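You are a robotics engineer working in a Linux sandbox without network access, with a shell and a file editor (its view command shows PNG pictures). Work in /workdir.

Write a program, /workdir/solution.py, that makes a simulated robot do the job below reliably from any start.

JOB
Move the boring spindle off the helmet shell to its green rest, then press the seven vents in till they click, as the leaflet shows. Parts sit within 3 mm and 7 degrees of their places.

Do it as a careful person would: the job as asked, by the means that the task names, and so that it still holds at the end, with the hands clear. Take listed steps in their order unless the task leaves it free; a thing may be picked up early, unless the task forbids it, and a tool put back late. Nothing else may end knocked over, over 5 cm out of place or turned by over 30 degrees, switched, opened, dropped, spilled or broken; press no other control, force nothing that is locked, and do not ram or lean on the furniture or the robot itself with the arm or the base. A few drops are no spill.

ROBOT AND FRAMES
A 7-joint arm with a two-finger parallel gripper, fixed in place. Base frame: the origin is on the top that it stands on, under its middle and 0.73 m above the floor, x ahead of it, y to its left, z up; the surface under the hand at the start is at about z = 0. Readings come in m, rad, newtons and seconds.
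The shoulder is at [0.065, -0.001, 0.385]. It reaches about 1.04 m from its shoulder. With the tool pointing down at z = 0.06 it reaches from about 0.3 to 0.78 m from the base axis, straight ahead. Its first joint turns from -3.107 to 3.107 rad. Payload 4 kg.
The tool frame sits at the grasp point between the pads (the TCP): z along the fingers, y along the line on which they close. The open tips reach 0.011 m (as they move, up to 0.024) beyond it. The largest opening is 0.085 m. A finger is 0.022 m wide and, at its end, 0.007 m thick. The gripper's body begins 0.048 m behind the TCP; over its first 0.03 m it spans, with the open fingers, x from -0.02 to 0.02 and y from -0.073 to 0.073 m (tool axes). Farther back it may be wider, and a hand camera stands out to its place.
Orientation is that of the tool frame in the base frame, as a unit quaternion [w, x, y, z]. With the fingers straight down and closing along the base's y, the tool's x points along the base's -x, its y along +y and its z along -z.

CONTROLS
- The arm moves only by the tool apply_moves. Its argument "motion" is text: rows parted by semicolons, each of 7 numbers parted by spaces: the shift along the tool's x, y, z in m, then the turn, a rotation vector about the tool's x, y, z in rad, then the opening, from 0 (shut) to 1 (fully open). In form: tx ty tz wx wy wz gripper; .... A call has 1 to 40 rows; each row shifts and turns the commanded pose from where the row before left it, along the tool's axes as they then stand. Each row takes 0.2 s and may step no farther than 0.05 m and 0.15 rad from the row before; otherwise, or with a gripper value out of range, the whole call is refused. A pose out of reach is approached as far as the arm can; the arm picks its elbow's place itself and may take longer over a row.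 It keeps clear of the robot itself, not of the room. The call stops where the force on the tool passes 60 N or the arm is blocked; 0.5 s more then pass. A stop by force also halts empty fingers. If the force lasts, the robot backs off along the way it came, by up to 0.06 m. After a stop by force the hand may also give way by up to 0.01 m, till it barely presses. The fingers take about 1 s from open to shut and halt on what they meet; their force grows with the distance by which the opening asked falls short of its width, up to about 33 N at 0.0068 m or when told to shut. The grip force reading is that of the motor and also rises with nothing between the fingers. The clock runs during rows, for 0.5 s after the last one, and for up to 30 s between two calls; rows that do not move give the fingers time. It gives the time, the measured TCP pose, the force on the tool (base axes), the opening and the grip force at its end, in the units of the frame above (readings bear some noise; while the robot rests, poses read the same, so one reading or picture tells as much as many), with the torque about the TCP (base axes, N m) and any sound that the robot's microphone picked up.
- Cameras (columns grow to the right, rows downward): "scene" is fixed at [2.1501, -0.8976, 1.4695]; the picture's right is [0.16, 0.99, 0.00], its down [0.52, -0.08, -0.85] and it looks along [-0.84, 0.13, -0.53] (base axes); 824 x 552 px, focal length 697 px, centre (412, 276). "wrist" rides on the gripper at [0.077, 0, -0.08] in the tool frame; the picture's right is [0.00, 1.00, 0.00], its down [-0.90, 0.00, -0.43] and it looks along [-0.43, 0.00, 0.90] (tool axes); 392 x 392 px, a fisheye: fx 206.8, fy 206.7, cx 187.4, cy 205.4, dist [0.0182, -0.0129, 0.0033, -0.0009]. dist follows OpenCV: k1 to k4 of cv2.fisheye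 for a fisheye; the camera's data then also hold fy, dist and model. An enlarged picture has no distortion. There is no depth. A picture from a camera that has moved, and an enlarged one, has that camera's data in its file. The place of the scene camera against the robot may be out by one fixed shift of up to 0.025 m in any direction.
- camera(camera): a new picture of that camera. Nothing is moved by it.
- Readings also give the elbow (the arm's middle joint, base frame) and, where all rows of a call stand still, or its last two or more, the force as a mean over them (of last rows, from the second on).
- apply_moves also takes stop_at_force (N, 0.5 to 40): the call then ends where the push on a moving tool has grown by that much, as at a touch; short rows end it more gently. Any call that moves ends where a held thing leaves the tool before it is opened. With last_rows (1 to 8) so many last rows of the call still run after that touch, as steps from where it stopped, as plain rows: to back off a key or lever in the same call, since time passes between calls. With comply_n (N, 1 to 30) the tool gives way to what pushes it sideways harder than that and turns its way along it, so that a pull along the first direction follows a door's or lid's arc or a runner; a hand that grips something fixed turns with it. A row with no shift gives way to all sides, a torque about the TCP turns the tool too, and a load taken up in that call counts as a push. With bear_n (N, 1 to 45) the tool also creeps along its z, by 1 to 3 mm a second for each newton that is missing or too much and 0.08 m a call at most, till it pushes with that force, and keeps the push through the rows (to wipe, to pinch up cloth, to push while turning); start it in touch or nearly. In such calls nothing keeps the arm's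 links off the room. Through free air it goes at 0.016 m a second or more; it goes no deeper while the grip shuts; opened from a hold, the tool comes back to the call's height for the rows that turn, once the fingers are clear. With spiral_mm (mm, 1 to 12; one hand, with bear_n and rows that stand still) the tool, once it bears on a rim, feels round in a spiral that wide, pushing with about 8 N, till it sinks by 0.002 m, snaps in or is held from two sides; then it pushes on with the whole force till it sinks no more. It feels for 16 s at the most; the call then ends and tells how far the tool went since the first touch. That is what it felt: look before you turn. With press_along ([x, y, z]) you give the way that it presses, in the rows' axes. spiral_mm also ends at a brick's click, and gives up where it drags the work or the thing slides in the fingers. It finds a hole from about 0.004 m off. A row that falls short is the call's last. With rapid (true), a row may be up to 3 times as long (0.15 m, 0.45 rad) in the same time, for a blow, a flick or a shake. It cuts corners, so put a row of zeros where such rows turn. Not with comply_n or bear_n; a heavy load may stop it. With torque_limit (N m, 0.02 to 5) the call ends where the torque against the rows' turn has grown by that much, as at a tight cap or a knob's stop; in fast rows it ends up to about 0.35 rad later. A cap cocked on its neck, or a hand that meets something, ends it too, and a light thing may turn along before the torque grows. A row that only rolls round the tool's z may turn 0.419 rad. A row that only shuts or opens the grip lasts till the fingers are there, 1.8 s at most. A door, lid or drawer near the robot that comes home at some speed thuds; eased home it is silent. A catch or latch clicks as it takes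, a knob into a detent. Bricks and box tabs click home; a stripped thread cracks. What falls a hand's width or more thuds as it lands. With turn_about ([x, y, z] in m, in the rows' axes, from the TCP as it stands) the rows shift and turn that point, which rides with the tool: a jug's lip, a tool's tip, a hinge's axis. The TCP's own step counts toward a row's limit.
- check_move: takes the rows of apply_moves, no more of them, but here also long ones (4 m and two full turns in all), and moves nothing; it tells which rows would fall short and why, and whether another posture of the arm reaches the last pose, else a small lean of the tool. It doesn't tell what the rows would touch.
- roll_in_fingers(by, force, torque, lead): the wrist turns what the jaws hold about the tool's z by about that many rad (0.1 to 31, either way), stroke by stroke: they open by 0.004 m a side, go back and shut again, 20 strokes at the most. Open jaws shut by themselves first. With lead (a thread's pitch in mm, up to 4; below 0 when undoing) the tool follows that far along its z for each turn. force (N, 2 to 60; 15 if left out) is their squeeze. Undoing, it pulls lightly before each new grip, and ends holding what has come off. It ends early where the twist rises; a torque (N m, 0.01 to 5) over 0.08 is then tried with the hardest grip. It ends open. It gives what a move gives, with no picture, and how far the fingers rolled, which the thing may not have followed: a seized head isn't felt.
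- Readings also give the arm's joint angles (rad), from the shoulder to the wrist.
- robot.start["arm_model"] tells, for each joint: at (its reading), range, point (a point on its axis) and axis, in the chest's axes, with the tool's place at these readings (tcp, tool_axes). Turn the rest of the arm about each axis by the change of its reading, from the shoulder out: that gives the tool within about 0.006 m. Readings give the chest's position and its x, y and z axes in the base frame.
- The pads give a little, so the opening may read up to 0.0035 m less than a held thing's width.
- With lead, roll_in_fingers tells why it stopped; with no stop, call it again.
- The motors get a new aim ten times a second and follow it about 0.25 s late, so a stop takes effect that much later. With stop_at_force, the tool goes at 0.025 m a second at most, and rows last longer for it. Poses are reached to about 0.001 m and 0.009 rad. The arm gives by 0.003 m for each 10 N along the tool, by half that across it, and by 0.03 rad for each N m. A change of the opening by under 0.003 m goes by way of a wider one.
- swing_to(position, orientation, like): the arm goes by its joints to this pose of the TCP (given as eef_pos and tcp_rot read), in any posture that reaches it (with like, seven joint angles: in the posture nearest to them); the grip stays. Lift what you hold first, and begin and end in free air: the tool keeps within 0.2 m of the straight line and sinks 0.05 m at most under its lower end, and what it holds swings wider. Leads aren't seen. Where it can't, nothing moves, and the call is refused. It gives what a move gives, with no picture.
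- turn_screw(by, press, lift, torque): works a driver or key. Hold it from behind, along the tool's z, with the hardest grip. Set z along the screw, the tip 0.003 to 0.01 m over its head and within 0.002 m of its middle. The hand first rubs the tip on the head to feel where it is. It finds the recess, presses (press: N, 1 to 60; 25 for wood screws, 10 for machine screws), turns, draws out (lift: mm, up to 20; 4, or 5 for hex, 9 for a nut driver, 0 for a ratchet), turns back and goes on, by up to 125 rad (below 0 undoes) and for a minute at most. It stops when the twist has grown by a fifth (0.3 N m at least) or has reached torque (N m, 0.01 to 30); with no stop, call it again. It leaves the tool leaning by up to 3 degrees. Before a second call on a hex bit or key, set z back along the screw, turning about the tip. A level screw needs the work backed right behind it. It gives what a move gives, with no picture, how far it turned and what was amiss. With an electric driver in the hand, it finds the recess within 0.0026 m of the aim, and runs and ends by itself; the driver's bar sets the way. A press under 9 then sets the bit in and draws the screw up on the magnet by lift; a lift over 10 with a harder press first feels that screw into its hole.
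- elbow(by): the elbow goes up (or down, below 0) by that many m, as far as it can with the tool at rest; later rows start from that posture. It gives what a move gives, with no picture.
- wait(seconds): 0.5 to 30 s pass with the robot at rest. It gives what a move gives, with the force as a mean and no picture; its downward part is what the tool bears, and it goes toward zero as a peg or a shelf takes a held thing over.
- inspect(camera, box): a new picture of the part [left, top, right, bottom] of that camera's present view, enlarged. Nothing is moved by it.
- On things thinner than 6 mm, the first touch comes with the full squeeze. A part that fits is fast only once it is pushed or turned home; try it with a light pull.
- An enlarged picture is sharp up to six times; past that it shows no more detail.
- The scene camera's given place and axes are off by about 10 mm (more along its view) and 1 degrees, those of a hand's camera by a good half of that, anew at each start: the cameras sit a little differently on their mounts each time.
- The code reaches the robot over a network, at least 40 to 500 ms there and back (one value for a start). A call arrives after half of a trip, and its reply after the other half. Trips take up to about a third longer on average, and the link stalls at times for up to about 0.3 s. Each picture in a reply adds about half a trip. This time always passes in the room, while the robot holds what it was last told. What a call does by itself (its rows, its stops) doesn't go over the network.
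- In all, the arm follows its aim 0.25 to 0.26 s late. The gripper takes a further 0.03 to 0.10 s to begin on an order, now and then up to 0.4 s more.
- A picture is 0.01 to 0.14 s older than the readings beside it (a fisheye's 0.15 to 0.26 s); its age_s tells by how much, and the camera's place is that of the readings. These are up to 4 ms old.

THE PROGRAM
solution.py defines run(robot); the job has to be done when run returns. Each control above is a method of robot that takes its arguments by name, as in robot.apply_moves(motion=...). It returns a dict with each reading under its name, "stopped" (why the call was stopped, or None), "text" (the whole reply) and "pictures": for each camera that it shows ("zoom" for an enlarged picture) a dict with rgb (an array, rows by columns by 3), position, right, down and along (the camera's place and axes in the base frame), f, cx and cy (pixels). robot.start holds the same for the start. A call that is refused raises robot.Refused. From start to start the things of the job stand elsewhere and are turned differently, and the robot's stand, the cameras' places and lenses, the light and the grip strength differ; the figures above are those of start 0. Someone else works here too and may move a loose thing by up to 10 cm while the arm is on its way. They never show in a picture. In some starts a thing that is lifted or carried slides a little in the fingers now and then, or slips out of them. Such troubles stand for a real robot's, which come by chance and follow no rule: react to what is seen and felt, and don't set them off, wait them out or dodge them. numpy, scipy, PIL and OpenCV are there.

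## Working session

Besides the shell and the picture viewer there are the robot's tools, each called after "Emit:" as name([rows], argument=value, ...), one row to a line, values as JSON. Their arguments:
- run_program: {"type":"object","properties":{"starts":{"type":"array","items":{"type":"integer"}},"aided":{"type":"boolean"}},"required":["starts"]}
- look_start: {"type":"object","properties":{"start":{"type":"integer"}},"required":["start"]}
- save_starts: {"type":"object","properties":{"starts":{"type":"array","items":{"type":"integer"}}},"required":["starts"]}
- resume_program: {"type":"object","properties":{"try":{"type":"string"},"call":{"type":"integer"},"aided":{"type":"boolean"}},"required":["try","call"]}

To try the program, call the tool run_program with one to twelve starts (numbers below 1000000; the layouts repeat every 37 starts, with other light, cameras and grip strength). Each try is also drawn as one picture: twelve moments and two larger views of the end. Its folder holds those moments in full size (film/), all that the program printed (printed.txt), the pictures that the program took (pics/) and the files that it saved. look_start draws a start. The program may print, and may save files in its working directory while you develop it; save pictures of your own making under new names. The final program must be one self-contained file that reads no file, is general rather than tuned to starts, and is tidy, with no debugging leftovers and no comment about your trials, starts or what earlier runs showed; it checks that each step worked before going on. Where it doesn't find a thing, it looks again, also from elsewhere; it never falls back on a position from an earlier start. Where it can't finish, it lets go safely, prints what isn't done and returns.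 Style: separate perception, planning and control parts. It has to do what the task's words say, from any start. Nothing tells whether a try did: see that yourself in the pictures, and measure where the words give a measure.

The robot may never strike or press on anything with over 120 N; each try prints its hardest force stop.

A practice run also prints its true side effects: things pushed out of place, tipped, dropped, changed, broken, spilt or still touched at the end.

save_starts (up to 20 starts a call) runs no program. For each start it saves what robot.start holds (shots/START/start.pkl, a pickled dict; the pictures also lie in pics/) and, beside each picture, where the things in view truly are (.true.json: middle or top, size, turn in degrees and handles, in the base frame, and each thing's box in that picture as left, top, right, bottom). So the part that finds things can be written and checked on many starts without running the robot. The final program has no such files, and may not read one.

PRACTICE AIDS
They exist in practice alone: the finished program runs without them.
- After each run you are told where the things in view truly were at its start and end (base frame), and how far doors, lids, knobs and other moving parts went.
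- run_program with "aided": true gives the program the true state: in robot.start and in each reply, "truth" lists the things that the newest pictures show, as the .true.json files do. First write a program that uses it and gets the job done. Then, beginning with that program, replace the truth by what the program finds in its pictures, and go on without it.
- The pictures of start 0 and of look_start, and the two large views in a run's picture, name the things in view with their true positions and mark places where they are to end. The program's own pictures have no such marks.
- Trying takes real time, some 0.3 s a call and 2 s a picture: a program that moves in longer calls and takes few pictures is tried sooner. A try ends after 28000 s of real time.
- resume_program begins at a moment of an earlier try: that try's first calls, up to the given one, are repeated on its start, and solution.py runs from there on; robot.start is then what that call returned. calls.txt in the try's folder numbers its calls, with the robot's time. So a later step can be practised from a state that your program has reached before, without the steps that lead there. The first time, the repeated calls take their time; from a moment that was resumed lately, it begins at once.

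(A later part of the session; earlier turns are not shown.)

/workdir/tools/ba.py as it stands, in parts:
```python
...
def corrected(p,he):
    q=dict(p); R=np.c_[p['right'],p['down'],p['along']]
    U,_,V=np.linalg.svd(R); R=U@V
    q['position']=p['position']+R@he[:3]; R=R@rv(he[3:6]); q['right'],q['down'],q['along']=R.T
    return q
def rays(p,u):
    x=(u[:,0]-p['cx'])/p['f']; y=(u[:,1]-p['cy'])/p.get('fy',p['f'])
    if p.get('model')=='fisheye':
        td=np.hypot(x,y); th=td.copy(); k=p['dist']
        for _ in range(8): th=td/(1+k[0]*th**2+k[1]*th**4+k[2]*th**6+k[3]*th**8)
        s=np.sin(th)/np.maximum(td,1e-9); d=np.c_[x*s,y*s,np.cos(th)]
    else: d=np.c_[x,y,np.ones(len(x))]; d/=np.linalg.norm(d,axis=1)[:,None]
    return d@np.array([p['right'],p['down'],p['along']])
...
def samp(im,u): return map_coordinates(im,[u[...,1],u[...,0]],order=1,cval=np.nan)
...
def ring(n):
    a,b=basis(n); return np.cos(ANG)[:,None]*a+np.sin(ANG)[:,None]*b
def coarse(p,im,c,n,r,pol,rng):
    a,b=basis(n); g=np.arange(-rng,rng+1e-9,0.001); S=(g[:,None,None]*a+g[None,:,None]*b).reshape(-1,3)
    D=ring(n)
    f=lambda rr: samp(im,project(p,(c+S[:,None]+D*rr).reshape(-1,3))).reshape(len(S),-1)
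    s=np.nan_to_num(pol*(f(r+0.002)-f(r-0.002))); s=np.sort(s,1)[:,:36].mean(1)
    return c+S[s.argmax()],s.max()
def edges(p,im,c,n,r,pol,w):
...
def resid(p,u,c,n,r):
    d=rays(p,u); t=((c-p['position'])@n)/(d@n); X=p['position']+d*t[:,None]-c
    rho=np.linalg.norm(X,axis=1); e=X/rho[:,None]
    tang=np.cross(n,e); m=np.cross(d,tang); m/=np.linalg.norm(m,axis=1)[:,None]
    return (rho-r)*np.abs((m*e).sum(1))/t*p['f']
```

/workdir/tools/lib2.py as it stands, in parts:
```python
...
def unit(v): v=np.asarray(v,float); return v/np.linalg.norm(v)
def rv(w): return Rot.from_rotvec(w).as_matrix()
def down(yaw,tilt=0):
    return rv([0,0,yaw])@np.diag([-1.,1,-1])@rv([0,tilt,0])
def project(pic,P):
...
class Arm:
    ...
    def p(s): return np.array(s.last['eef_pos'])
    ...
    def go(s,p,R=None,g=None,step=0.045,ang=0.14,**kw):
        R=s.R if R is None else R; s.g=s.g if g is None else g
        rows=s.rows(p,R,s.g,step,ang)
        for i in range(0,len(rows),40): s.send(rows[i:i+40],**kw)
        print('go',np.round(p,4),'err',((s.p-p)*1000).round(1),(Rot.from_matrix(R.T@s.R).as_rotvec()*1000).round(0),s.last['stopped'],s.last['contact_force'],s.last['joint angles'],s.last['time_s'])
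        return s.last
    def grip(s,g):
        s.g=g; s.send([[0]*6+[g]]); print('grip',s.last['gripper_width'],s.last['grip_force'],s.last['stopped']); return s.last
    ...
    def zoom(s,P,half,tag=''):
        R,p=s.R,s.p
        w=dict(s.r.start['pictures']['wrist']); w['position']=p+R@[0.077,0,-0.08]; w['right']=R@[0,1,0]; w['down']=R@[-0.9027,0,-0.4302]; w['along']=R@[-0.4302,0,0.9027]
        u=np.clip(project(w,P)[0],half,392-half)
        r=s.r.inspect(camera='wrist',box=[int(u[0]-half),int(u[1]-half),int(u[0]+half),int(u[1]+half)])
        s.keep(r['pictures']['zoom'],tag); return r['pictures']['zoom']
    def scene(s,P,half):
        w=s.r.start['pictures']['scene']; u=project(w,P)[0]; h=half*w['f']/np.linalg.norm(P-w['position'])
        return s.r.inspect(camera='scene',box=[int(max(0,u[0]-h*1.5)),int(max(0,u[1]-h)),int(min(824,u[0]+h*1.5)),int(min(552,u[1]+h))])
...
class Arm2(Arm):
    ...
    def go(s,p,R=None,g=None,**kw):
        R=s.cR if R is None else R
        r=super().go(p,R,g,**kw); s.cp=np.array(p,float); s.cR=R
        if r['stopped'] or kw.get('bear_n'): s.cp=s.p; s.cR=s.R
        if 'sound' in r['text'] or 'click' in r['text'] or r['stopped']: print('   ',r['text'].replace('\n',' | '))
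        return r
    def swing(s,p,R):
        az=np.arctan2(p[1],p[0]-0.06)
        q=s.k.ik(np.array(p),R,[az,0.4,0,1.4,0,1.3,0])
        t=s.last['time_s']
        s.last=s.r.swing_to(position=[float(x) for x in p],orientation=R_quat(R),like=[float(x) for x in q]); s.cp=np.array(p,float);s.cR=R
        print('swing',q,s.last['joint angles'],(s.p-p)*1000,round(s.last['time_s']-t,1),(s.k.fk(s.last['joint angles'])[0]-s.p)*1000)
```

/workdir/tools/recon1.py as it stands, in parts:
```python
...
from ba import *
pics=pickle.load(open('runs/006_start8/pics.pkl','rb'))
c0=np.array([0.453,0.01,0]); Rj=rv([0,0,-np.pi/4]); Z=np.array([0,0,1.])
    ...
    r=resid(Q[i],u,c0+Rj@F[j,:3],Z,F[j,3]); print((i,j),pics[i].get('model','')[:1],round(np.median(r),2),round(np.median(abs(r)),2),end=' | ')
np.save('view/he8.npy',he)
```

View /workdir/view/a.png

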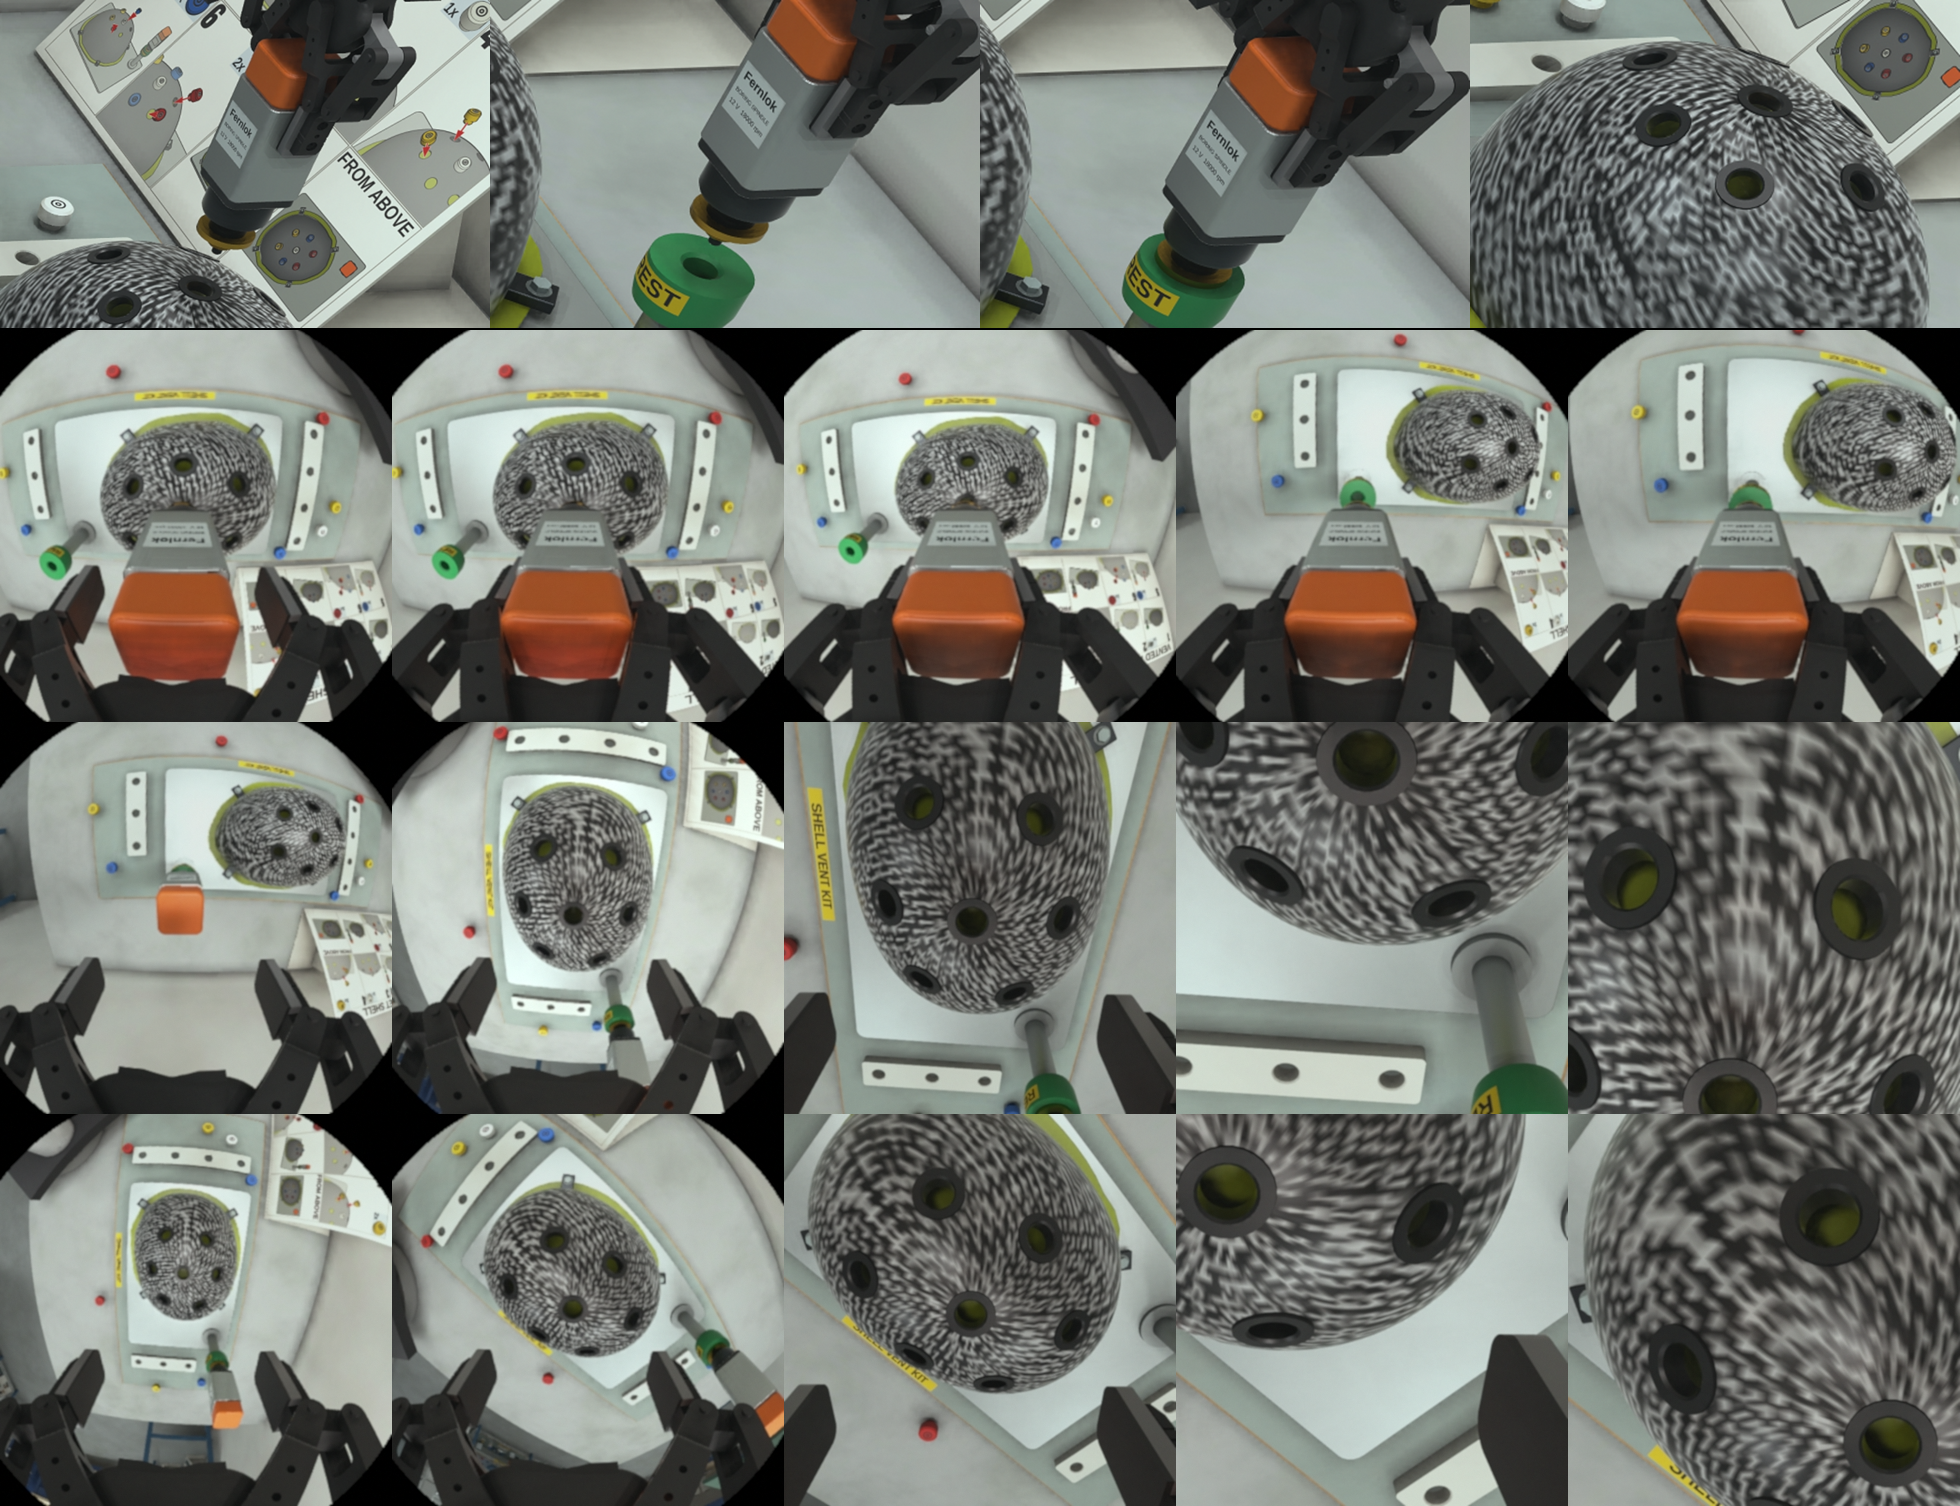

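```bash
cd /workdir; cat > tools/recon2.py <<'E'
import sys; sys.path.insert(0,'tools')
from ba import *
pics=[p for p in pickle.load(open('runs/007_start8/pics.pkl','rb')) if p['tag'] in('w','helmet')]
c0=np.array([0.453,0.01,0]); Rj=rv([0,0,-np.pi/4]); Z=np.array([0,0,1.])
he=np.load('view/he8.npy')
# first: triangulate dark blobs by brute force
Q=[corrected(p,he) for p in pics]
G=[gaussian_filter(p['rgb'].astype(float).mean(2),0.7) for p in pics]
H=[]
for x,y in [(0,0),(-0.055,0.03),(-0.055,-0.03),(0,0.05),(0,-0.05),(0.055,0.03),(0.055,-0.03)]:
    n=unit([x/0.11,y/0.075,1]) 
    g=np.arange(-0.014,0.0141,0.002); S=np.array(np.meshgrid(x+g,y+g,np.arange(0.15,0.186,0.002))).reshape(3,-1).T
    D=ring(n)[::2]; sc=0
    for q,im in zip(Q,G):
        if q.get('model'): continue
        if n@(Rj.T@unit(q['position']-c0-Rj@[x,y,0.17]))<0.55: continue
        f=lambda r: samp(im,project(q,((S[:,None]+D*r)@Rj.T+c0).reshape(-1,3))).reshape(len(S),-1)
        sc=sc+np.nan_to_num((f(0.016)-f(0.012)).mean(1))
    H.append(np.r_[S[sc.argmax()],n[:2]/n[2]])
H=np.array(H); print(H)
F=np.array([[-0.2288,-0.1115,0.022,0.0083],[-0.229,-0.0415,0.022,0.0083],[-0.2292,0.0287,0.022,0.0082],[-0.2297,0.0989,0.022,0.0083],[0.2934,-0.1054,0.022,0.0079],[0.2923,-0.035,0.022,0.0084],[0.2921,0.0352,0.022,0.0084]])
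rad=np.array([0.014,0.0083]); off=np.zeros(4)
def cams(he,off):
    Q=[corrected(p,he) for p in pics]
    for q in Q:
        o=off[:2] if q.get('model') else off[2:]
        q['cx']+=o[0];q['cy']+=o[1]
    return Q
for it,w in enumerate((0.003,0.002,0.0015,0.001,0.001)):
    obs=[];Q=cams(he,off)
    for i,q in enumerate(Q):
        gray=q['rgb'].astype(float).mean(2)
        for j,f in enumerate(F):
            c=c0+Rj@f[:3]; u=project(q,c)[0]
            if not(20<u[0]<372 and 20<u[1]<372) or (c-q['position'])@q['along']<0: continue
            c,s=coarse(q,gray,c,Z,f[3],1,0.002)
            if s>45: obs.append((i,j,-1,edges(q,gray,c,Z,f[3],1,0.003)))
        if q.get('model'): continue
        for j,h in enumerate(H):
            c=c0+Rj@h[:3]; n=Rj@unit([h[3],h[4],1]); u=project(q,c)[0]
            if not(20<u[0]<372 and 20<u[1]<372) or n@unit(q['position']-c)<0.5: continue
            obs.append((i,j,0,edges(q,gray,c,n,rad[0],1,w)))
            if it>0: obs.append((i,j,1,edges(q,np.log(gray+10),c,n,rad[1],0,w)))
    def fun(x):
        Q=cams(x[:6],x[6:10]*1000); r=x[10:12]; H=x[12:47].reshape(7,5); F=x[47:].reshape(7,4); o=[]
        for i,j,k,u in obs:
            if k<0: o.append(resid(Q[i],u,c0+Rj@F[j,:3],Z,F[j,3]))
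            else: o.append(resid(Q[i],u,c0+Rj@H[j,:3],Rj@unit([H[j,3],H[j,4],1]),r[k]))
        return np.concatenate(o+[(F[:,2]-0.022)*1e5])
    s=least_squares(fun,np.r_[he,off/1000,rad,H.ravel(),F.ravel()],loss='cauchy',f_scale=0.4 if it else 2,x_scale=0.001,max_nfev=15)
    x=s.x; he=x[:6];off=x[6:10]*1000;rad=x[10:12];H=x[12:47].reshape(7,5);F=x[47:].reshape(7,4)
    print(len(obs),np.median(np.abs(s.fun)),he,off,rad)
print(H,F); print(np.degrees(np.arctan(np.hypot(H[:,3],H[:,4]))))
Q=cams(he,off); ims=[]
for q in Q:
    if q.get('model'): continue
    im=cv2.resize(np.clip(q['rgb']*1.8,0,255).astype(np.uint8),None,fx=2,fy=2,interpolation=cv2.INTER_CUBIC)
    for h in H:
        c=c0+Rj@h[:3]; n=Rj@unit([h[3],h[4],1])
        for r in rad:
            for u in project(q,c+ring(n)*r): cv2.circle(im,(int(u[0]*2+1),int(u[1]*2+1)),1,(255,0,0),-1)
    ims.append(im)
Image.fromarray(np.vstack([np.hstack(ims[3:5]),np.hstack(ims[7:9])])).save('view/a.png')
E
time python3 tools/recon2.py
```

```text
[[ 0.     -0.002   0.182   0.      0.    ]
 [-0.053   0.03    0.166  -0.5     0.4   ]
 [-0.055  -0.032   0.168  -0.5    -0.4   ]
 [ 0.      0.052   0.166   0.      0.6667]
 [-0.002  -0.05    0.166   0.     -0.6667]
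 [ 0.053   0.03    0.168   0.5     0.4   ]
 [ 0.049  -0.028   0.168   0.5    -0.4   ]]
123 0.3876955588869871 [ 0.0025  0.007   0.0089  0.0065  0.0133 -0.0276] [-0.4832 -0.5535 -0.3464 -0.3127] [0.0134 0.0083]
176 0.41264641879037245 [-0.001   0.007   0.0084  0.0063  0.0352 -0.0742] [-0.4935 -0.5639 -0.4065 -0.2384] [0.0134 0.0078]
172 0.4037377095101757 [-0.0021  0.0069  0.0089  0.0064  0.0419 -0.0881] [-0.4705 -0.5762 -0.3963 -0.3546] [0.0133 0.0078]
172 0.3912621254012815 [-0.0022  0.0069  0.0087  0.0063  0.0429 -0.0901] [-0.4733 -0.5847 -0.4038 -0.3382] [0.0133 0.0078]
172 0.38797363857748757 [-0.0021  0.0069  0.0088  0.0063  0.0418 -0.0881] [-0.4807 -0.5858 -0.4081 -0.3473] [0.0133 0.0078]
[[ 0.0001 -0.0011  0.1811 -0.0073  0.0094]
 [-0.0549  0.0238  0.1668 -0.4569  0.3249]
 [-0.0516 -0.0368  0.1667 -0.3866 -0.3773]
 [-0.0052  0.0507  0.1666 -0.0933  0.6631]
 [ 0.0035 -0.049   0.1672  0.1409 -0.7239]
 [ 0.0496  0.0342  0.1666  0.4221  0.3789]
 [ 0.0497 -0.0244  0.1667  0.4947 -0.4035]] [[-0.2164 -0.1294  0.022   0.0081]
 [-0.2226 -0.0601  0.022   0.0082]
 [-0.2284  0.0093  0.022   0.0081]
 [-0.2345  0.0784  0.022   0.0079]
 [ 0.298  -0.0787  0.022   0.0076]
 [ 0.2918 -0.0093  0.022   0.0081]
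 [ 0.2858  0.06    0.022   0.0081]]
[ 0.6788 29.2774 28.3787 33.8069 36.4092 29.5616 32.5531]
real	2m30.656s
user	2m38.170s
sys	0m1.396s
```

View /workdir/view/a.png

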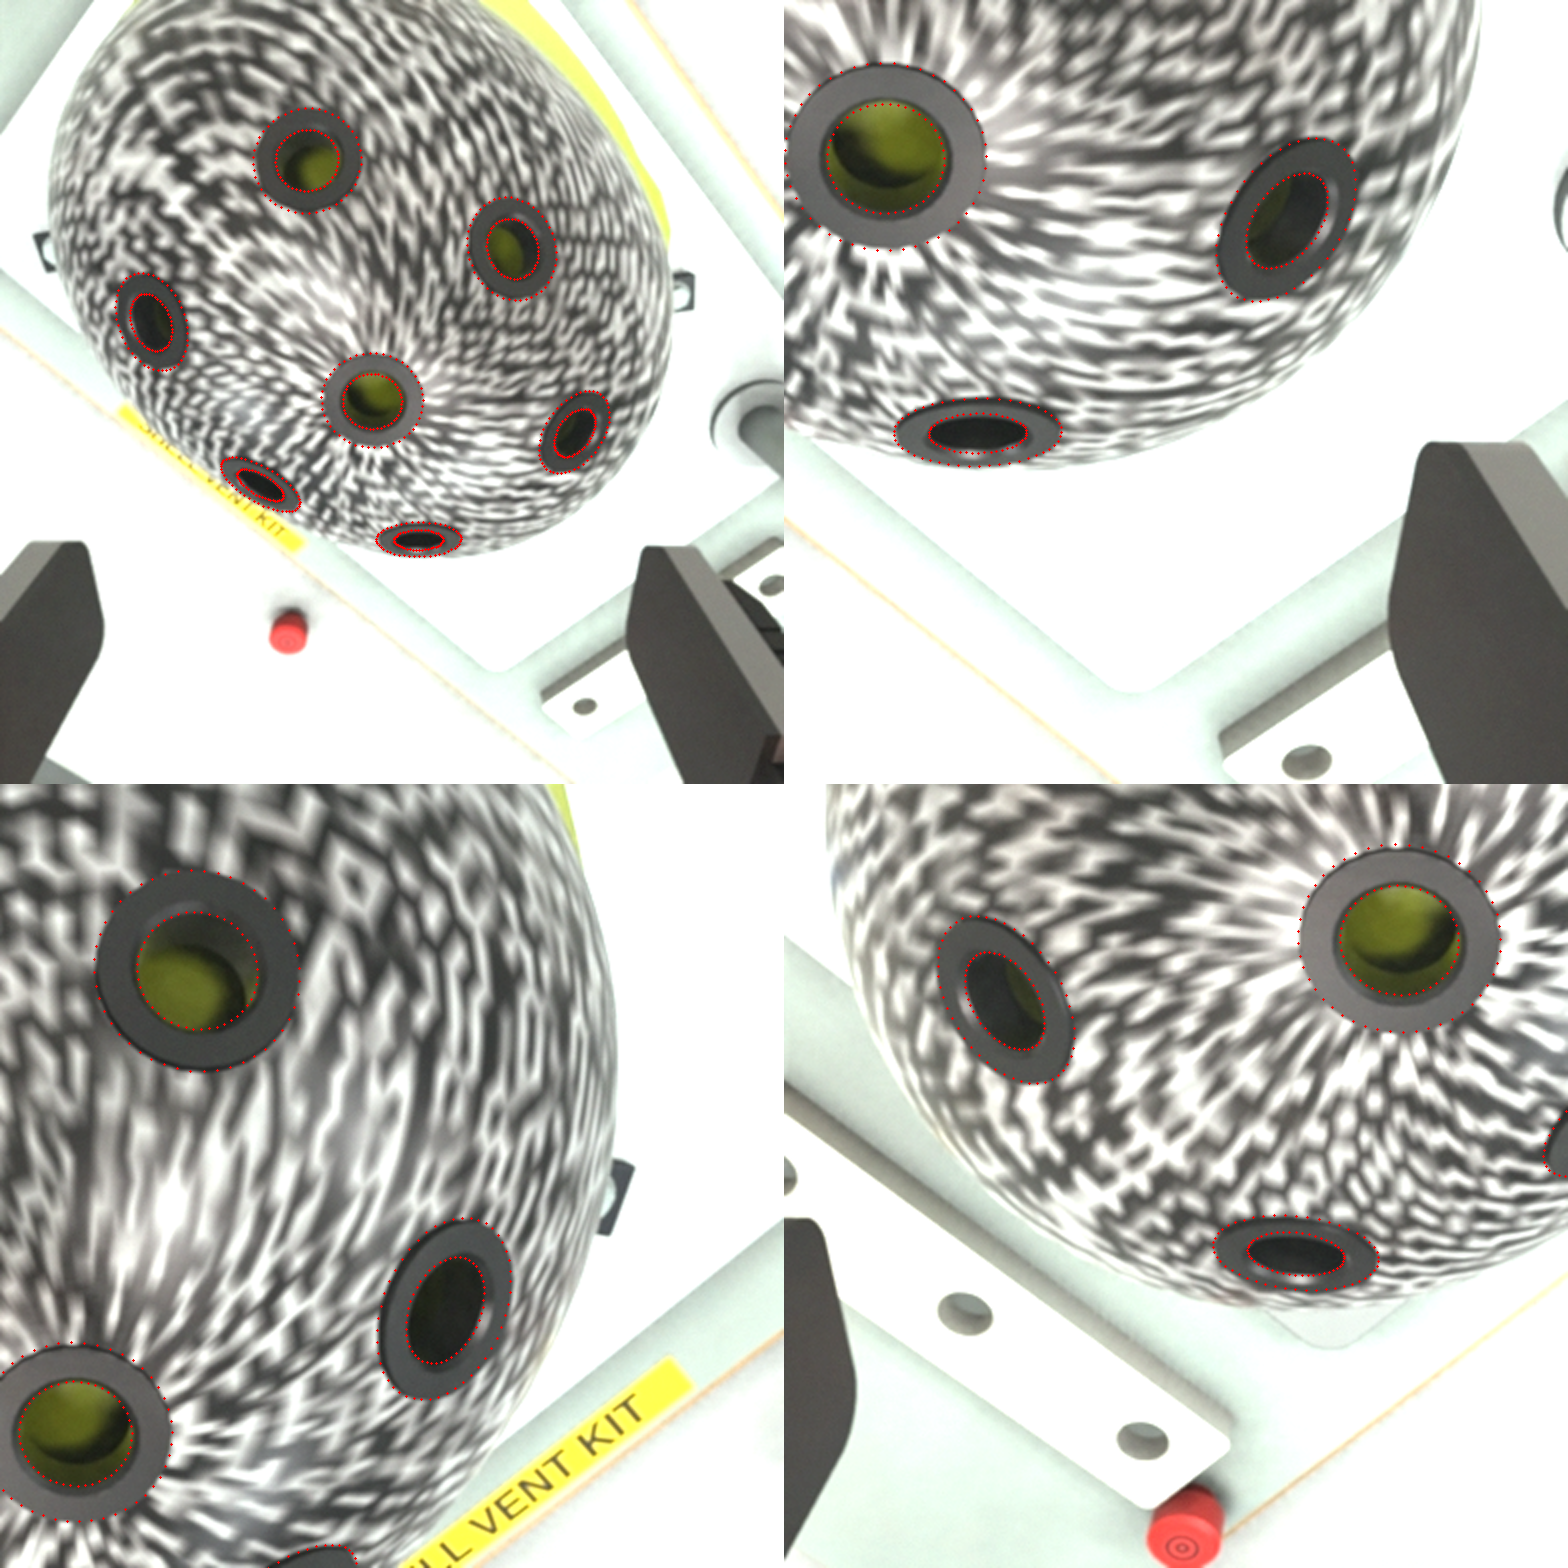

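```bash
cd /workdir; cat > tools/recon3.py <<'E'
import sys; sys.path.insert(0,'tools')
from ba import *
pics=[p for p in pickle.load(open('runs/007_start8/pics.pkl','rb')) if p['tag'] in('w','helmet')]
n7=len(pics); pics+=pickle.load(open('runs/006_start8/pics.pkl','rb'))
for p in pics: p['cx']-=.5;p['cy']-=.5
c0=np.array([0.453,0.01,0]); Rj=rv([0,0,-np.pi/4]); Z=np.array([0,0,1.])
he=np.load('view/he8.npy')
H=np.array([[0,0,.181,0,0],[-.0535,.03,.1667,-.42,.35],[-.0535,-.03,.1667,-.42,-.35],[-.001,.05,.167,0,.7],[-.001,-.05,.167,0,-.7],[.0497,.0295,.1667,.46,.39],[.0497,-.0295,.1667,.46,-.39]])
F=np.array([[-0.2288,-0.1115,0.022,0.0083],[-0.229,-0.0415,0.022,0.0083],[-0.2292,0.0287,0.022,0.0082],[-0.2297,0.0989,0.022,0.0083],[0.2934,-0.1054,0.022,0.0079],[0.2923,-0.035,0.022,0.0084],[0.2921,0.0352,0.022,0.0084],[0.1914,0.0852,0.146,0.024]])
rad=np.array([0.0134])
RN=np.array([np.c_[p['right'],p['down'],p['along']] for p in pics]); PN=np.array([p['position'] for p in pics]); FF=np.array([p['f'] for p in pics])
for it,w in enumerate((0.003,0.002,0.001,0.0008)):
    obs=[];Q=[corrected(p,he) for p in pics]
    for i,q in enumerate(Q):
        rgb=q['rgb'].astype(float); gray=rgb.mean(2); green=rgb[...,1]-0.5*(rgb[...,0]+rgb[...,2])
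        for j,f in enumerate(F):
            c=c0+Rj@f[:3]; u=project(q,c)[0]
            if not(20<u[0]<372 and 20<u[1]<372) or (c-q['position'])@q['along']<0 or (j==7 and i<n7): continue
            im,pol=(gray,1) if j<7 else (green,-1)
            c,s=coarse(q,im,c,Z,f[3],pol,0.002)
            if s>(45 if j<7 else 15): obs.append((i,j+7,edges(q,im,c,Z,f[3],pol,0.003)))
        if q.get('model') or i>=n7: continue
        for j,h in enumerate(H):
            c=c0+Rj@h[:3]; n=Rj@unit([h[3],h[4],1]); u=project(q,c)[0]
            if not(20<u[0]<372 and 20<u[1]<372) or n@unit(q['position']-c)<0.4: continue
            obs.append((i,j,edges(q,gray,c,n,rad[0],1,w)))
    I=np.concatenate([[i]*len(u) for i,j,u in obs]).astype(int); Jx=np.concatenate([[j]*len(u) for i,j,u in obs]).astype(int)
    D=np.vstack([rays(pics[i],u)@np.linalg.inv(RN[i]).T for i,j,u in obs])
    def fun(x):
        H=x[7:42].reshape(7,5); F=x[42:].reshape(8,4)
        C=np.vstack([H[:,:3],F[:,:3]])@Rj.T+c0; N=np.vstack([np.c_[H[:,3:],np.ones(7)],[Z]*8])@Rj.T; N/=np.linalg.norm(N,axis=1)[:,None]; r=np.r_[[x[6]]*7,F[:,3]]
        d=np.einsum('nij,nj->ni',RN[I],D@rv(x[3:6]).T); o=(PN+RN@x[:3])[I]; c=C[Jx];n=N[Jx]
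        t=((c-o)*n).sum(1)/(d*n).sum(1); X=o+d*t[:,None]-c; rho=np.linalg.norm(X,axis=1); e=X/rho[:,None]
        m=np.cross(d,np.cross(n,e)); m/=np.linalg.norm(m,axis=1)[:,None]
        return np.r_[(rho-r[Jx])*np.abs((m*e).sum(1))/t*FF[I],(F[:7,2]-0.022)*1e5]
    s=least_squares(fun,np.r_[he,rad,H.ravel(),F.ravel()],loss='cauchy',f_scale=0.3 if it else 2,x_scale='jac',max_nfev=25)
    x=s.x; he=x[:6];rad=x[6:7];H=x[7:42].reshape(7,5);F=x[42:].reshape(8,4)
    print(len(obs),np.median(np.abs(s.fun)),he,rad)
print(H,F); print(np.degrees(np.arctan(np.hypot(H[:,3],H[:,4]))))
np.save('view/he8.npy',he)
E
time python3 tools/recon3.py
cat tools/lib2.py > solution.py; cat >> solution.py <<'E'
H=np.array([[0,0,.181,0,0],[-.0535,.03,.1667,-.42,.35],[-.0535,-.03,.1667,-.42,-.35],[-.001,.05,.167,0,.7],[-.001,-.05,.167,0,-.7],[.0497,.0295,.1667,.46,.39],[.0497,-.0295,.1667,.46,-.39]])
def run(robot):
    a=Arm2(robot)
    T=robot.start['truth']
    sp=[t for t in T if 'spindle' in t['name']][0]
    c=np.array(sp['centre']); yaw=np.radians(sp['yaw'])
    Rj=rv([0,0,yaw])
    J=lambda x,y,z: np.r_[c[:2],0]+Rj@np.array([x,y,z])
    R=down(np.pi+yaw)
    a.swing(J(0,0,0.45),R)
    a.go(J(0,0,0.285));a.grip(0)
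    a.go(J(0,0,0.33),step=0.015)
    a.go(J(0.1914,0.0852,0.33)); a.go(J(0.1914,0.0852,0.27))
    a.go(J(0.1914,0.0852,0.22),stop_at_force=8,step=0.01)
    a.grip(1); a.go(a.p+[0,0,0.13])
    V=[t for t in T if 'vent' in t['name']]
    def pick(t,yaw,tilt,at):
        p=np.array(t['centre'])+[0,0,0.005]; R=down(yaw,tilt)
        a.swing(np.r_[p[:2],0.36],R); a.go(p-R@at-R[:,2]*0.05,g=0.5); a.zoom(p,33,'pre'); a.go(p-R@at,step=0.02); a.zoom(p,40,'at'); a.grip(0); a.zoom(p,40,'closed')
        a.go(a.cp+[0,0,0.3]); a.zoom(a.p+R@at,40,'held')
        return R.T@[0,0,1.]
    def put(h,yaw,tilt,at,force):
        n=Rj@unit([h[3],h[4],1]); c=J(*h[:3]); R=Rot.align_vectors([n],[[0,0,1]])[0].as_matrix()@down(yaw,tilt)
        a.swing(c+n*0.03-R@at+[0,0,0.1],R); a.go(c+n*0.022-R@at); a.zoom(c+n*0.01,45,'over'); a.scene(c,0.05)
        for f in force:
            a.go(c-n*0.004-R@at,step=0.004,stop_at_force=f); print('height',(a.p+R@at-c)@n); a.zoom(c+n*0.01,45,'in')
        a.scene(c,0.05)
        a.grip(0.45); a.go(a.cp+n*0.04); a.zoom(c+n*0.01,33,'after'); a.go(a.cp+[0,0,0.12])
    at=np.array([0,0,0.0195])
    pick(V[6],np.pi+0.8,0,at); put(H[0],np.pi,0,at,[4,8,16])
    at=np.array([0.0,0,0.018])
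    pick(V[3],np.pi-0.5,0.0,at); put(H[1],np.pi,0,at,[30])
    at=np.array([-0.003,0,0.018])
    pick(V[5],np.pi-0.5,-0.5,at); put(H[6],np.pi,-0.5,at,[30])
E
```

```text
192 0.37024304557606436 [ 0.0039  0.0073  0.0062  0.0057  0.0045 -0.0085] [0.0135]
190 0.32532197497701687 [ 0.0038  0.0073  0.0064  0.0059  0.0043 -0.0084] [0.0134]
192 0.32263649830666513 [ 0.0038  0.0073  0.0064  0.0058  0.0044 -0.0083] [0.0134]
192 0.32324053068947656 [ 0.0038  0.0073  0.0064  0.0058  0.0044 -0.0084] [0.0134]
[[ 0.0001 -0.0012  0.1821 -0.0109 -0.0083]
 [-0.053   0.0288  0.1676 -0.4018  0.3451]
 [-0.0544 -0.0314  0.1655 -0.5433 -0.5667]
 [-0.0007  0.0514  0.1676 -0.0385  0.6178]
 [-0.001  -0.0497  0.1676  0.0861 -0.6851]
 [ 0.0481  0.0273  0.1695  0.4104  0.3022]
 [ 0.048  -0.029   0.1677  0.4393 -0.4213]] [[-0.2285 -0.1106  0.022   0.0082]
 [-0.2285 -0.0406  0.022   0.0083]
 [-0.2284  0.0295  0.022   0.0081]
 [-0.2284  0.0994  0.022   0.0081]
 [ 0.2925 -0.1053  0.022   0.0077]
 [ 0.2923 -0.0351  0.022   0.0083]
 [ 0.2923  0.0349  0.022   0.0083]
 [ 0.1917  0.0851  0.1455  0.024 ]]
[ 0.7863 27.9092 38.1362 31.7589 34.6256 27.005  31.327 ]
real	0m23.716s
user	0m36.001s
sys	0m0.697s
```

Emit:
run_program(starts=[8], aided=true)

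```text
start 8: the program crashed; ended at 44 s after 34 calls; force stops 0; side effects: none; picture: runs/008_start8/film.png
truly, at the start (base frame, m): boring spindle middle [0.453, 0.01, 0.242], turned -45.0 degrees; red vent middle [0.18, 0.082, 0.021], turned -72.0 degrees; blue vent middle [0.756, -0.18, 0.021], turned 81.0 degrees; yellow vent middle [0.254, 0.241, 0.021], turned -76.0 degrees; yellow vent middle [0.687, -0.3, 0.021], turned 90.0 degrees; blue vent middle [0.406, 0.235, 0.021], turned -58.0 degrees; red vent middle [0.393, -0.218, 0.011], turned 89.0 degrees; white vent middle [0.307, 0.262, 0.021], turned 20.0 degrees
truly, at the end (base frame, m): boring spindle middle [0.649, -0.065, 0.206], turned -45.0 degrees; red vent middle [0.18, 0.082, 0.021], turned -72.0 degrees; blue vent middle [0.756, -0.18, 0.021], turned 81.0 degrees; yellow vent middle [0.254, 0.241, 0.021], turned -76.0 degrees; yellow vent middle [0.687, -0.3, 0.021], turned 90.0 degrees; blue vent middle [0.406, 0.235, 0.021], turned -58.0 degrees; red vent middle [0.393, -0.218, 0.011], turned 89.0 degrees; white vent middle [0.453, 0.01, 0.183], turned -26.0 degrees; helmet shell jig middle [0.478, -0.014, 0.095], turned -45.0 degrees; shell vent kit board middle [0.462, -0.005, 0.011], turned -45.0 degrees
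h as was asked; the commanded pose now lies on the row's line, as far along as the tool got
height 0.010200000000000015
go [0.453  0.01   0.1965] err [ 0.1 -0.4 10.2] [-2.  4. -0.] stopped in row 4: the force on the tool changed by as much as was asked; the commanded pose now lies on the row's line, as far along as the tool got [0.3, -0.7, 0.6] [0.03, 0.473, 0.01, 1.981, -0.005, 0.681, -0.014] 40.6
    time_s: 40.6 | eef_pos: [0.4531, 0.0096, 0.2067] | tcp_rot: [0.001, 1.0, 0.002, 0.004] | contact_force: [0.3, -0.7, 0.6] | ft_torque: [0.03, 0.06, 0.01] | gripper_width: 0.0237 | grip_force: 25.8 | joint angles: [0.03, 0.473, 0.01, 1.981, -0.005, 0.681, -0.014] | elbow: [0.2528, 0.0013, 0.7596] | joints allow a turn about the tool's z of: [4.189, -4.189] | chest position: [-0.0001, -0.0, 0.3846] | chest axes: [[1.0, 0.0, 0.0], [0.0, 1.0, 0.0], [0.0, 0.0, 1.0]] | heard: snap | stopped in row 4: the force on the tool changed by as much as was asked; the commanded pose now lies on the row's line, as far along as the tool got
height 0.006200000000000011
grip 0.0392 0.1 None
go [0.4531 0.0096 0.2467] err [-1.   1.5 -0.4] [ 2. -6.  0.] None [-0.4, -0.4, 0.4] [0.03, 0.4, 0.007, 1.932, -0.005, 0.808, -0.017] 42.8
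go [0.4531 0.0096 0.3667] err [ 0.   0.7 -0.2] [ 2. -4.  0.] None [0.4, -0.7, 0.0] [0.031, 0.241, 0.009, 1.712, -0.002, 1.185, -0.017] 44.2
Traceback (most recent call last):
  File "solution.py", line 130, in run
    pick(V[3],np.pi-0.5,0.0,at); put(H[1],np.pi,0,at,[30])
    ~~~~^^^^^^^^^^^^^^^^^^^^^^^
  File "solution.py", line 117, in pick
    a.swing(np.r_[p[:2],0.36],R); a.go(p-R@at-R[:,2]*0.05,g=0.5); a.zoom(p,33,'pre'); a.go(p-R@at,step=0.02); a.zoom(p,40,'at'); a.grip(0); a.zoom(p,40,'closed')
    ~~~~~~~^^^^^^^^^^^^^^^^^^^^^
  File "solution.py", line 97, in swing
    s.last=s.r.swing_to(position=[float(x) for x in p],orientation=R_quat(R),like=[float(x) for x in q]); s.cp=np.array(p,float);s.cR=R
           ~~~~~~~~~~~~^^^^^^^^^^^^^^^^^^^^^^^^^^^^^^^^^^^^^^^^^^^^^^^^^^^^^^^^^^^^^^^^^^^^^^^^^^^^^^^^^
Refused: it found no way there; nothing moved
```

```bash
cd /workdir; cat > tools/show.py <<'E'
import sys,glob
from PIL import Image,ImageDraw
run=glob.glob(f'runs/{int(sys.argv[1]):03d}_*')[0]; a,b=int(sys.argv[2]),int(sys.argv[3]); cols=int(sys.argv[4]) if len(sys.argv)>4 else 5; sz=int(sys.argv[5]) if len(sys.argv)>5 else 300
fs=[f for f in sorted(glob.glob(run+'/pics/*.png'),key=lambda f:int(f.split('/')[-1].split('_')[0])) if a<=int(f.split('/')[-1].split('_')[0])<=b]
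W=Image.new('RGB',(sz*cols,sz*((len(fs)+cols-1)//cols)))
for k,f in enumerate(fs):
    i=Image.open(f).convert('RGB'); s=min(i.size); i=i.crop(((i.width-s)//2,0,(i.width+s)//2,s)).resize((sz,sz),Image.LANCZOS)
    ImageDraw.Draw(i).text((3,3),f.split('/')[-1],fill=(255,0,255)); W.paste(i,(sz*(k%cols),sz*(k//cols)))
W.save('view/a.png')
E
grep -v '^    ' runs/008_start8/printed.txt | sed 's/stopped in row.*tool got/STOP/' | cut -c1-200 | tail -n +10 | head -22; python3 tools/show.py 8 1 100 4 392
```

```text
swing [ 0.8108  0.1761  0.      1.819   0.0001  1.1464 -0.0109] [0.784, 0.173, -0.035, 1.824, 0.007, 1.141, -0.026] [-0.7 -0.3  0.5] 3.1 [-0.5762  0.3592 -0.7047]
go [0.307  0.262  0.0955] err [ 0.1  0.7 -0.5] [-0. -4. -6.] None [0.1, -0.2, 0.4] [0.794, 0.705, -0.024, 2.147, 0.051, 0.297, -0.058] 27.2
go [0.307  0.262  0.0455] err [ 0.8  0.3 -0.7] [-0. -4. -3.] None [0.4, 0.0, 0.3] [0.801, 0.843, -0.012, 2.145, 0.056, 0.157, -0.061] 28.5
grip 0.0237 26.4 None
go [0.307  0.262  0.3455] err [-0.3  0.2  0.7] [ 1. -2. -3.] None [-0.7, -0.3, 0.5] [0.78, 0.192, -0.037, 1.847, 0.007, 1.103, -0.017] 31.9
swing [ 0.0219  0.2804  0.      1.7841  0.0001  1.077  -0.0219] [0.024, 0.279, 0.009, 1.785, -0.007, 1.075, -0.01] [ 0.1 -0.5  0.2] 2.8 [ 0.3242 -0.2791  0.0957]
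go [0.453  0.01   0.2225] err [-0.3  0.2  0.9] [ 4.  2. -6.] None [0.2, 0.8, -0.4] [0.024, 0.443, 0.007, 1.958, -0.009, 0.74, -0.009] 35.9
go [0.453  0.01   0.1965] err [ 0.1 -0.6 18.9] [ 2.  2. -4.] STOP [0.8, -1.2, -0.5] [0.024, 0.459, 0.007, 1.967, -0.009, 0.714, -0.007] 37.5
height 0.014900000000000024
go [0.453  0.01   0.1965] err [ 0.2 -0.5 14.2] [-2.  2. -0.] STOP [1.8, -0.9, -2.6] [0.028, 0.466, 0.009, 1.974, -0.005, 0.696, -0.01] 38.9
height 0.010200000000000015
go [0.453  0.01   0.1965] err [ 0.1 -0.4 10.2] [-2.  4. -0.] STOP [0.3, -0.7, 0.6] [0.03, 0.473, 0.01, 1.981, -0.005, 0.681, -0.014] 40.6
height 0.006200000000000011
grip 0.0392 0.1 None
go [0.4531 0.0096 0.2467] err [-1.   1.5 -0.4] [ 2. -6.  0.] None [-0.4, -0.4, 0.4] [0.03, 0.4, 0.007, 1.932, -0.005, 0.808, -0.017] 42.8
go [0.4531 0.0096 0.3667] err [ 0.   0.7 -0.2] [ 2. -4.  0.] None [0.4, -0.7, 0.0] [0.031, 0.241, 0.009, 1.712, -0.002, 1.185, -0.017] 44.2
Traceback (most recent call last):
  File "solution.py", line 130, in run
  File "solution.py", line 117, in pick
```

View /workdir/view/a.png

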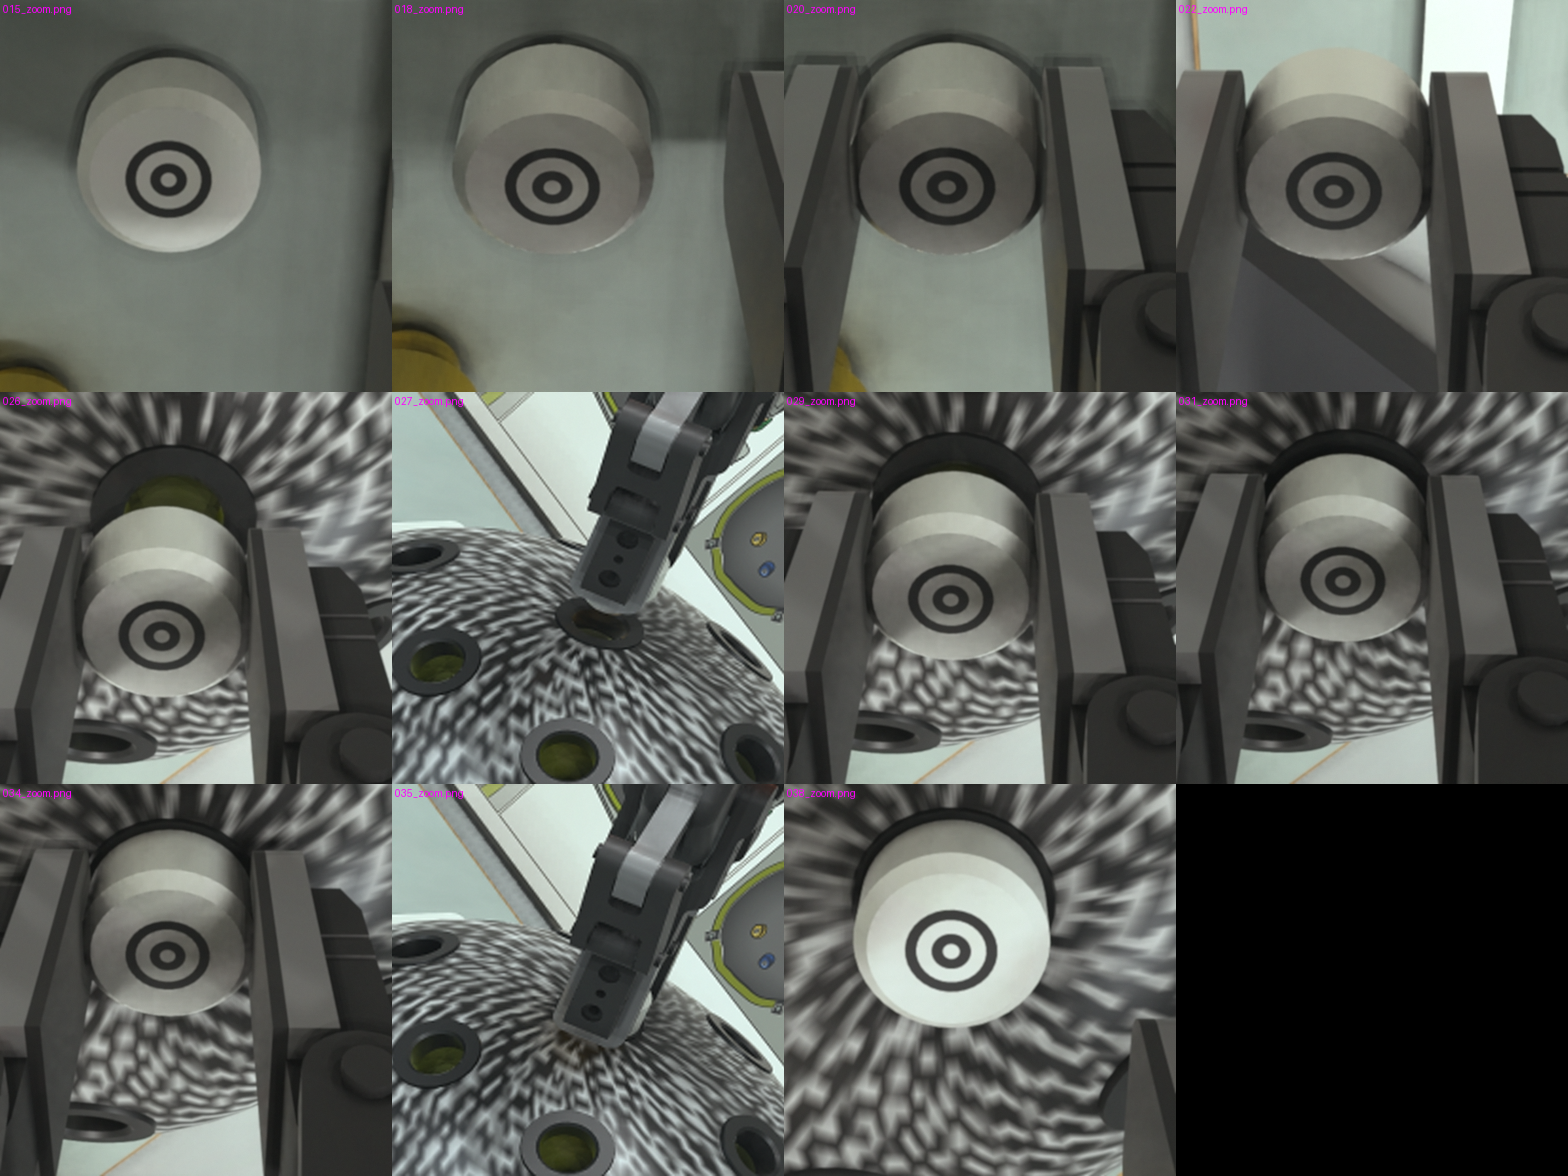

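```bash
cd /workdir; cat > tools/ortho2.py <<'E'
import sys,json; sys.path.insert(0,'tools')
from lib2 import *
from PIL import Image
def ortho(p,c,Rj,z,x0,x1,y0,y1,res):
    xs=np.arange(x0,x1,res); ys=np.arange(y1,y0,-res)
    X,Y=np.meshgrid(xs,ys); P=np.c_[X.ravel(),Y.ravel(),np.full(X.size,z)]@Rj.T+c
    u=project(p,P).astype(np.float32).reshape(*X.shape,2)
    im=cv2.remap(p['rgb'],u[...,0],u[...,1],cv2.INTER_CUBIC)
    for x in np.arange(np.ceil(x0*10)/10,x1-1e-6,0.1): im[::(2 if abs(x)<1e-6 else 6),int(round((x-x0)/res))]=(255,0,255)
    for y in np.arange(np.ceil(y0*10+1e-6)/10,y1,0.1): im[int(round((y1-y)/res)),::(2 if abs(y)<1e-6 else 6)]=(255,0,255)
    return im
if __name__=='__main__':
    top=[];rows=[]
    for s in (0,4,14,33,30):
        p=pickle.load(open(f'shots/{s}/start.pkl','rb'))['pictures']['wrist']
        top.append(ortho(p,np.zeros(3),np.eye(3),0.1,-0.2,0.2,-0.2,0.3,0.001)[:500,:400])
    ims=[]
    for s in (0,4,14,33,8,17,19,31,15,28,22,36):
        p=pickle.load(open(f'shots/{s}/start.pkl','rb'))['pictures']['wrist']
        sp=json.load(open(f'shots/{s}/pics/000_scene.true.json'))['things'][0]
        ims.append(ortho(p,np.r_[sp['centre'][:2],0],rv([0,0,np.radians(sp['yaw'])]),0.0,-0.85,0.85,-0.6,0.6,0.0034)[:352,:500])
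    Image.fromarray(np.vstack([np.hstack(top)]+[np.hstack(ims[i:i+4]) for i in (0,4,8)])).save('view/a.png')
E
python3 tools/ortho2.py
```

```text
(no output)
```

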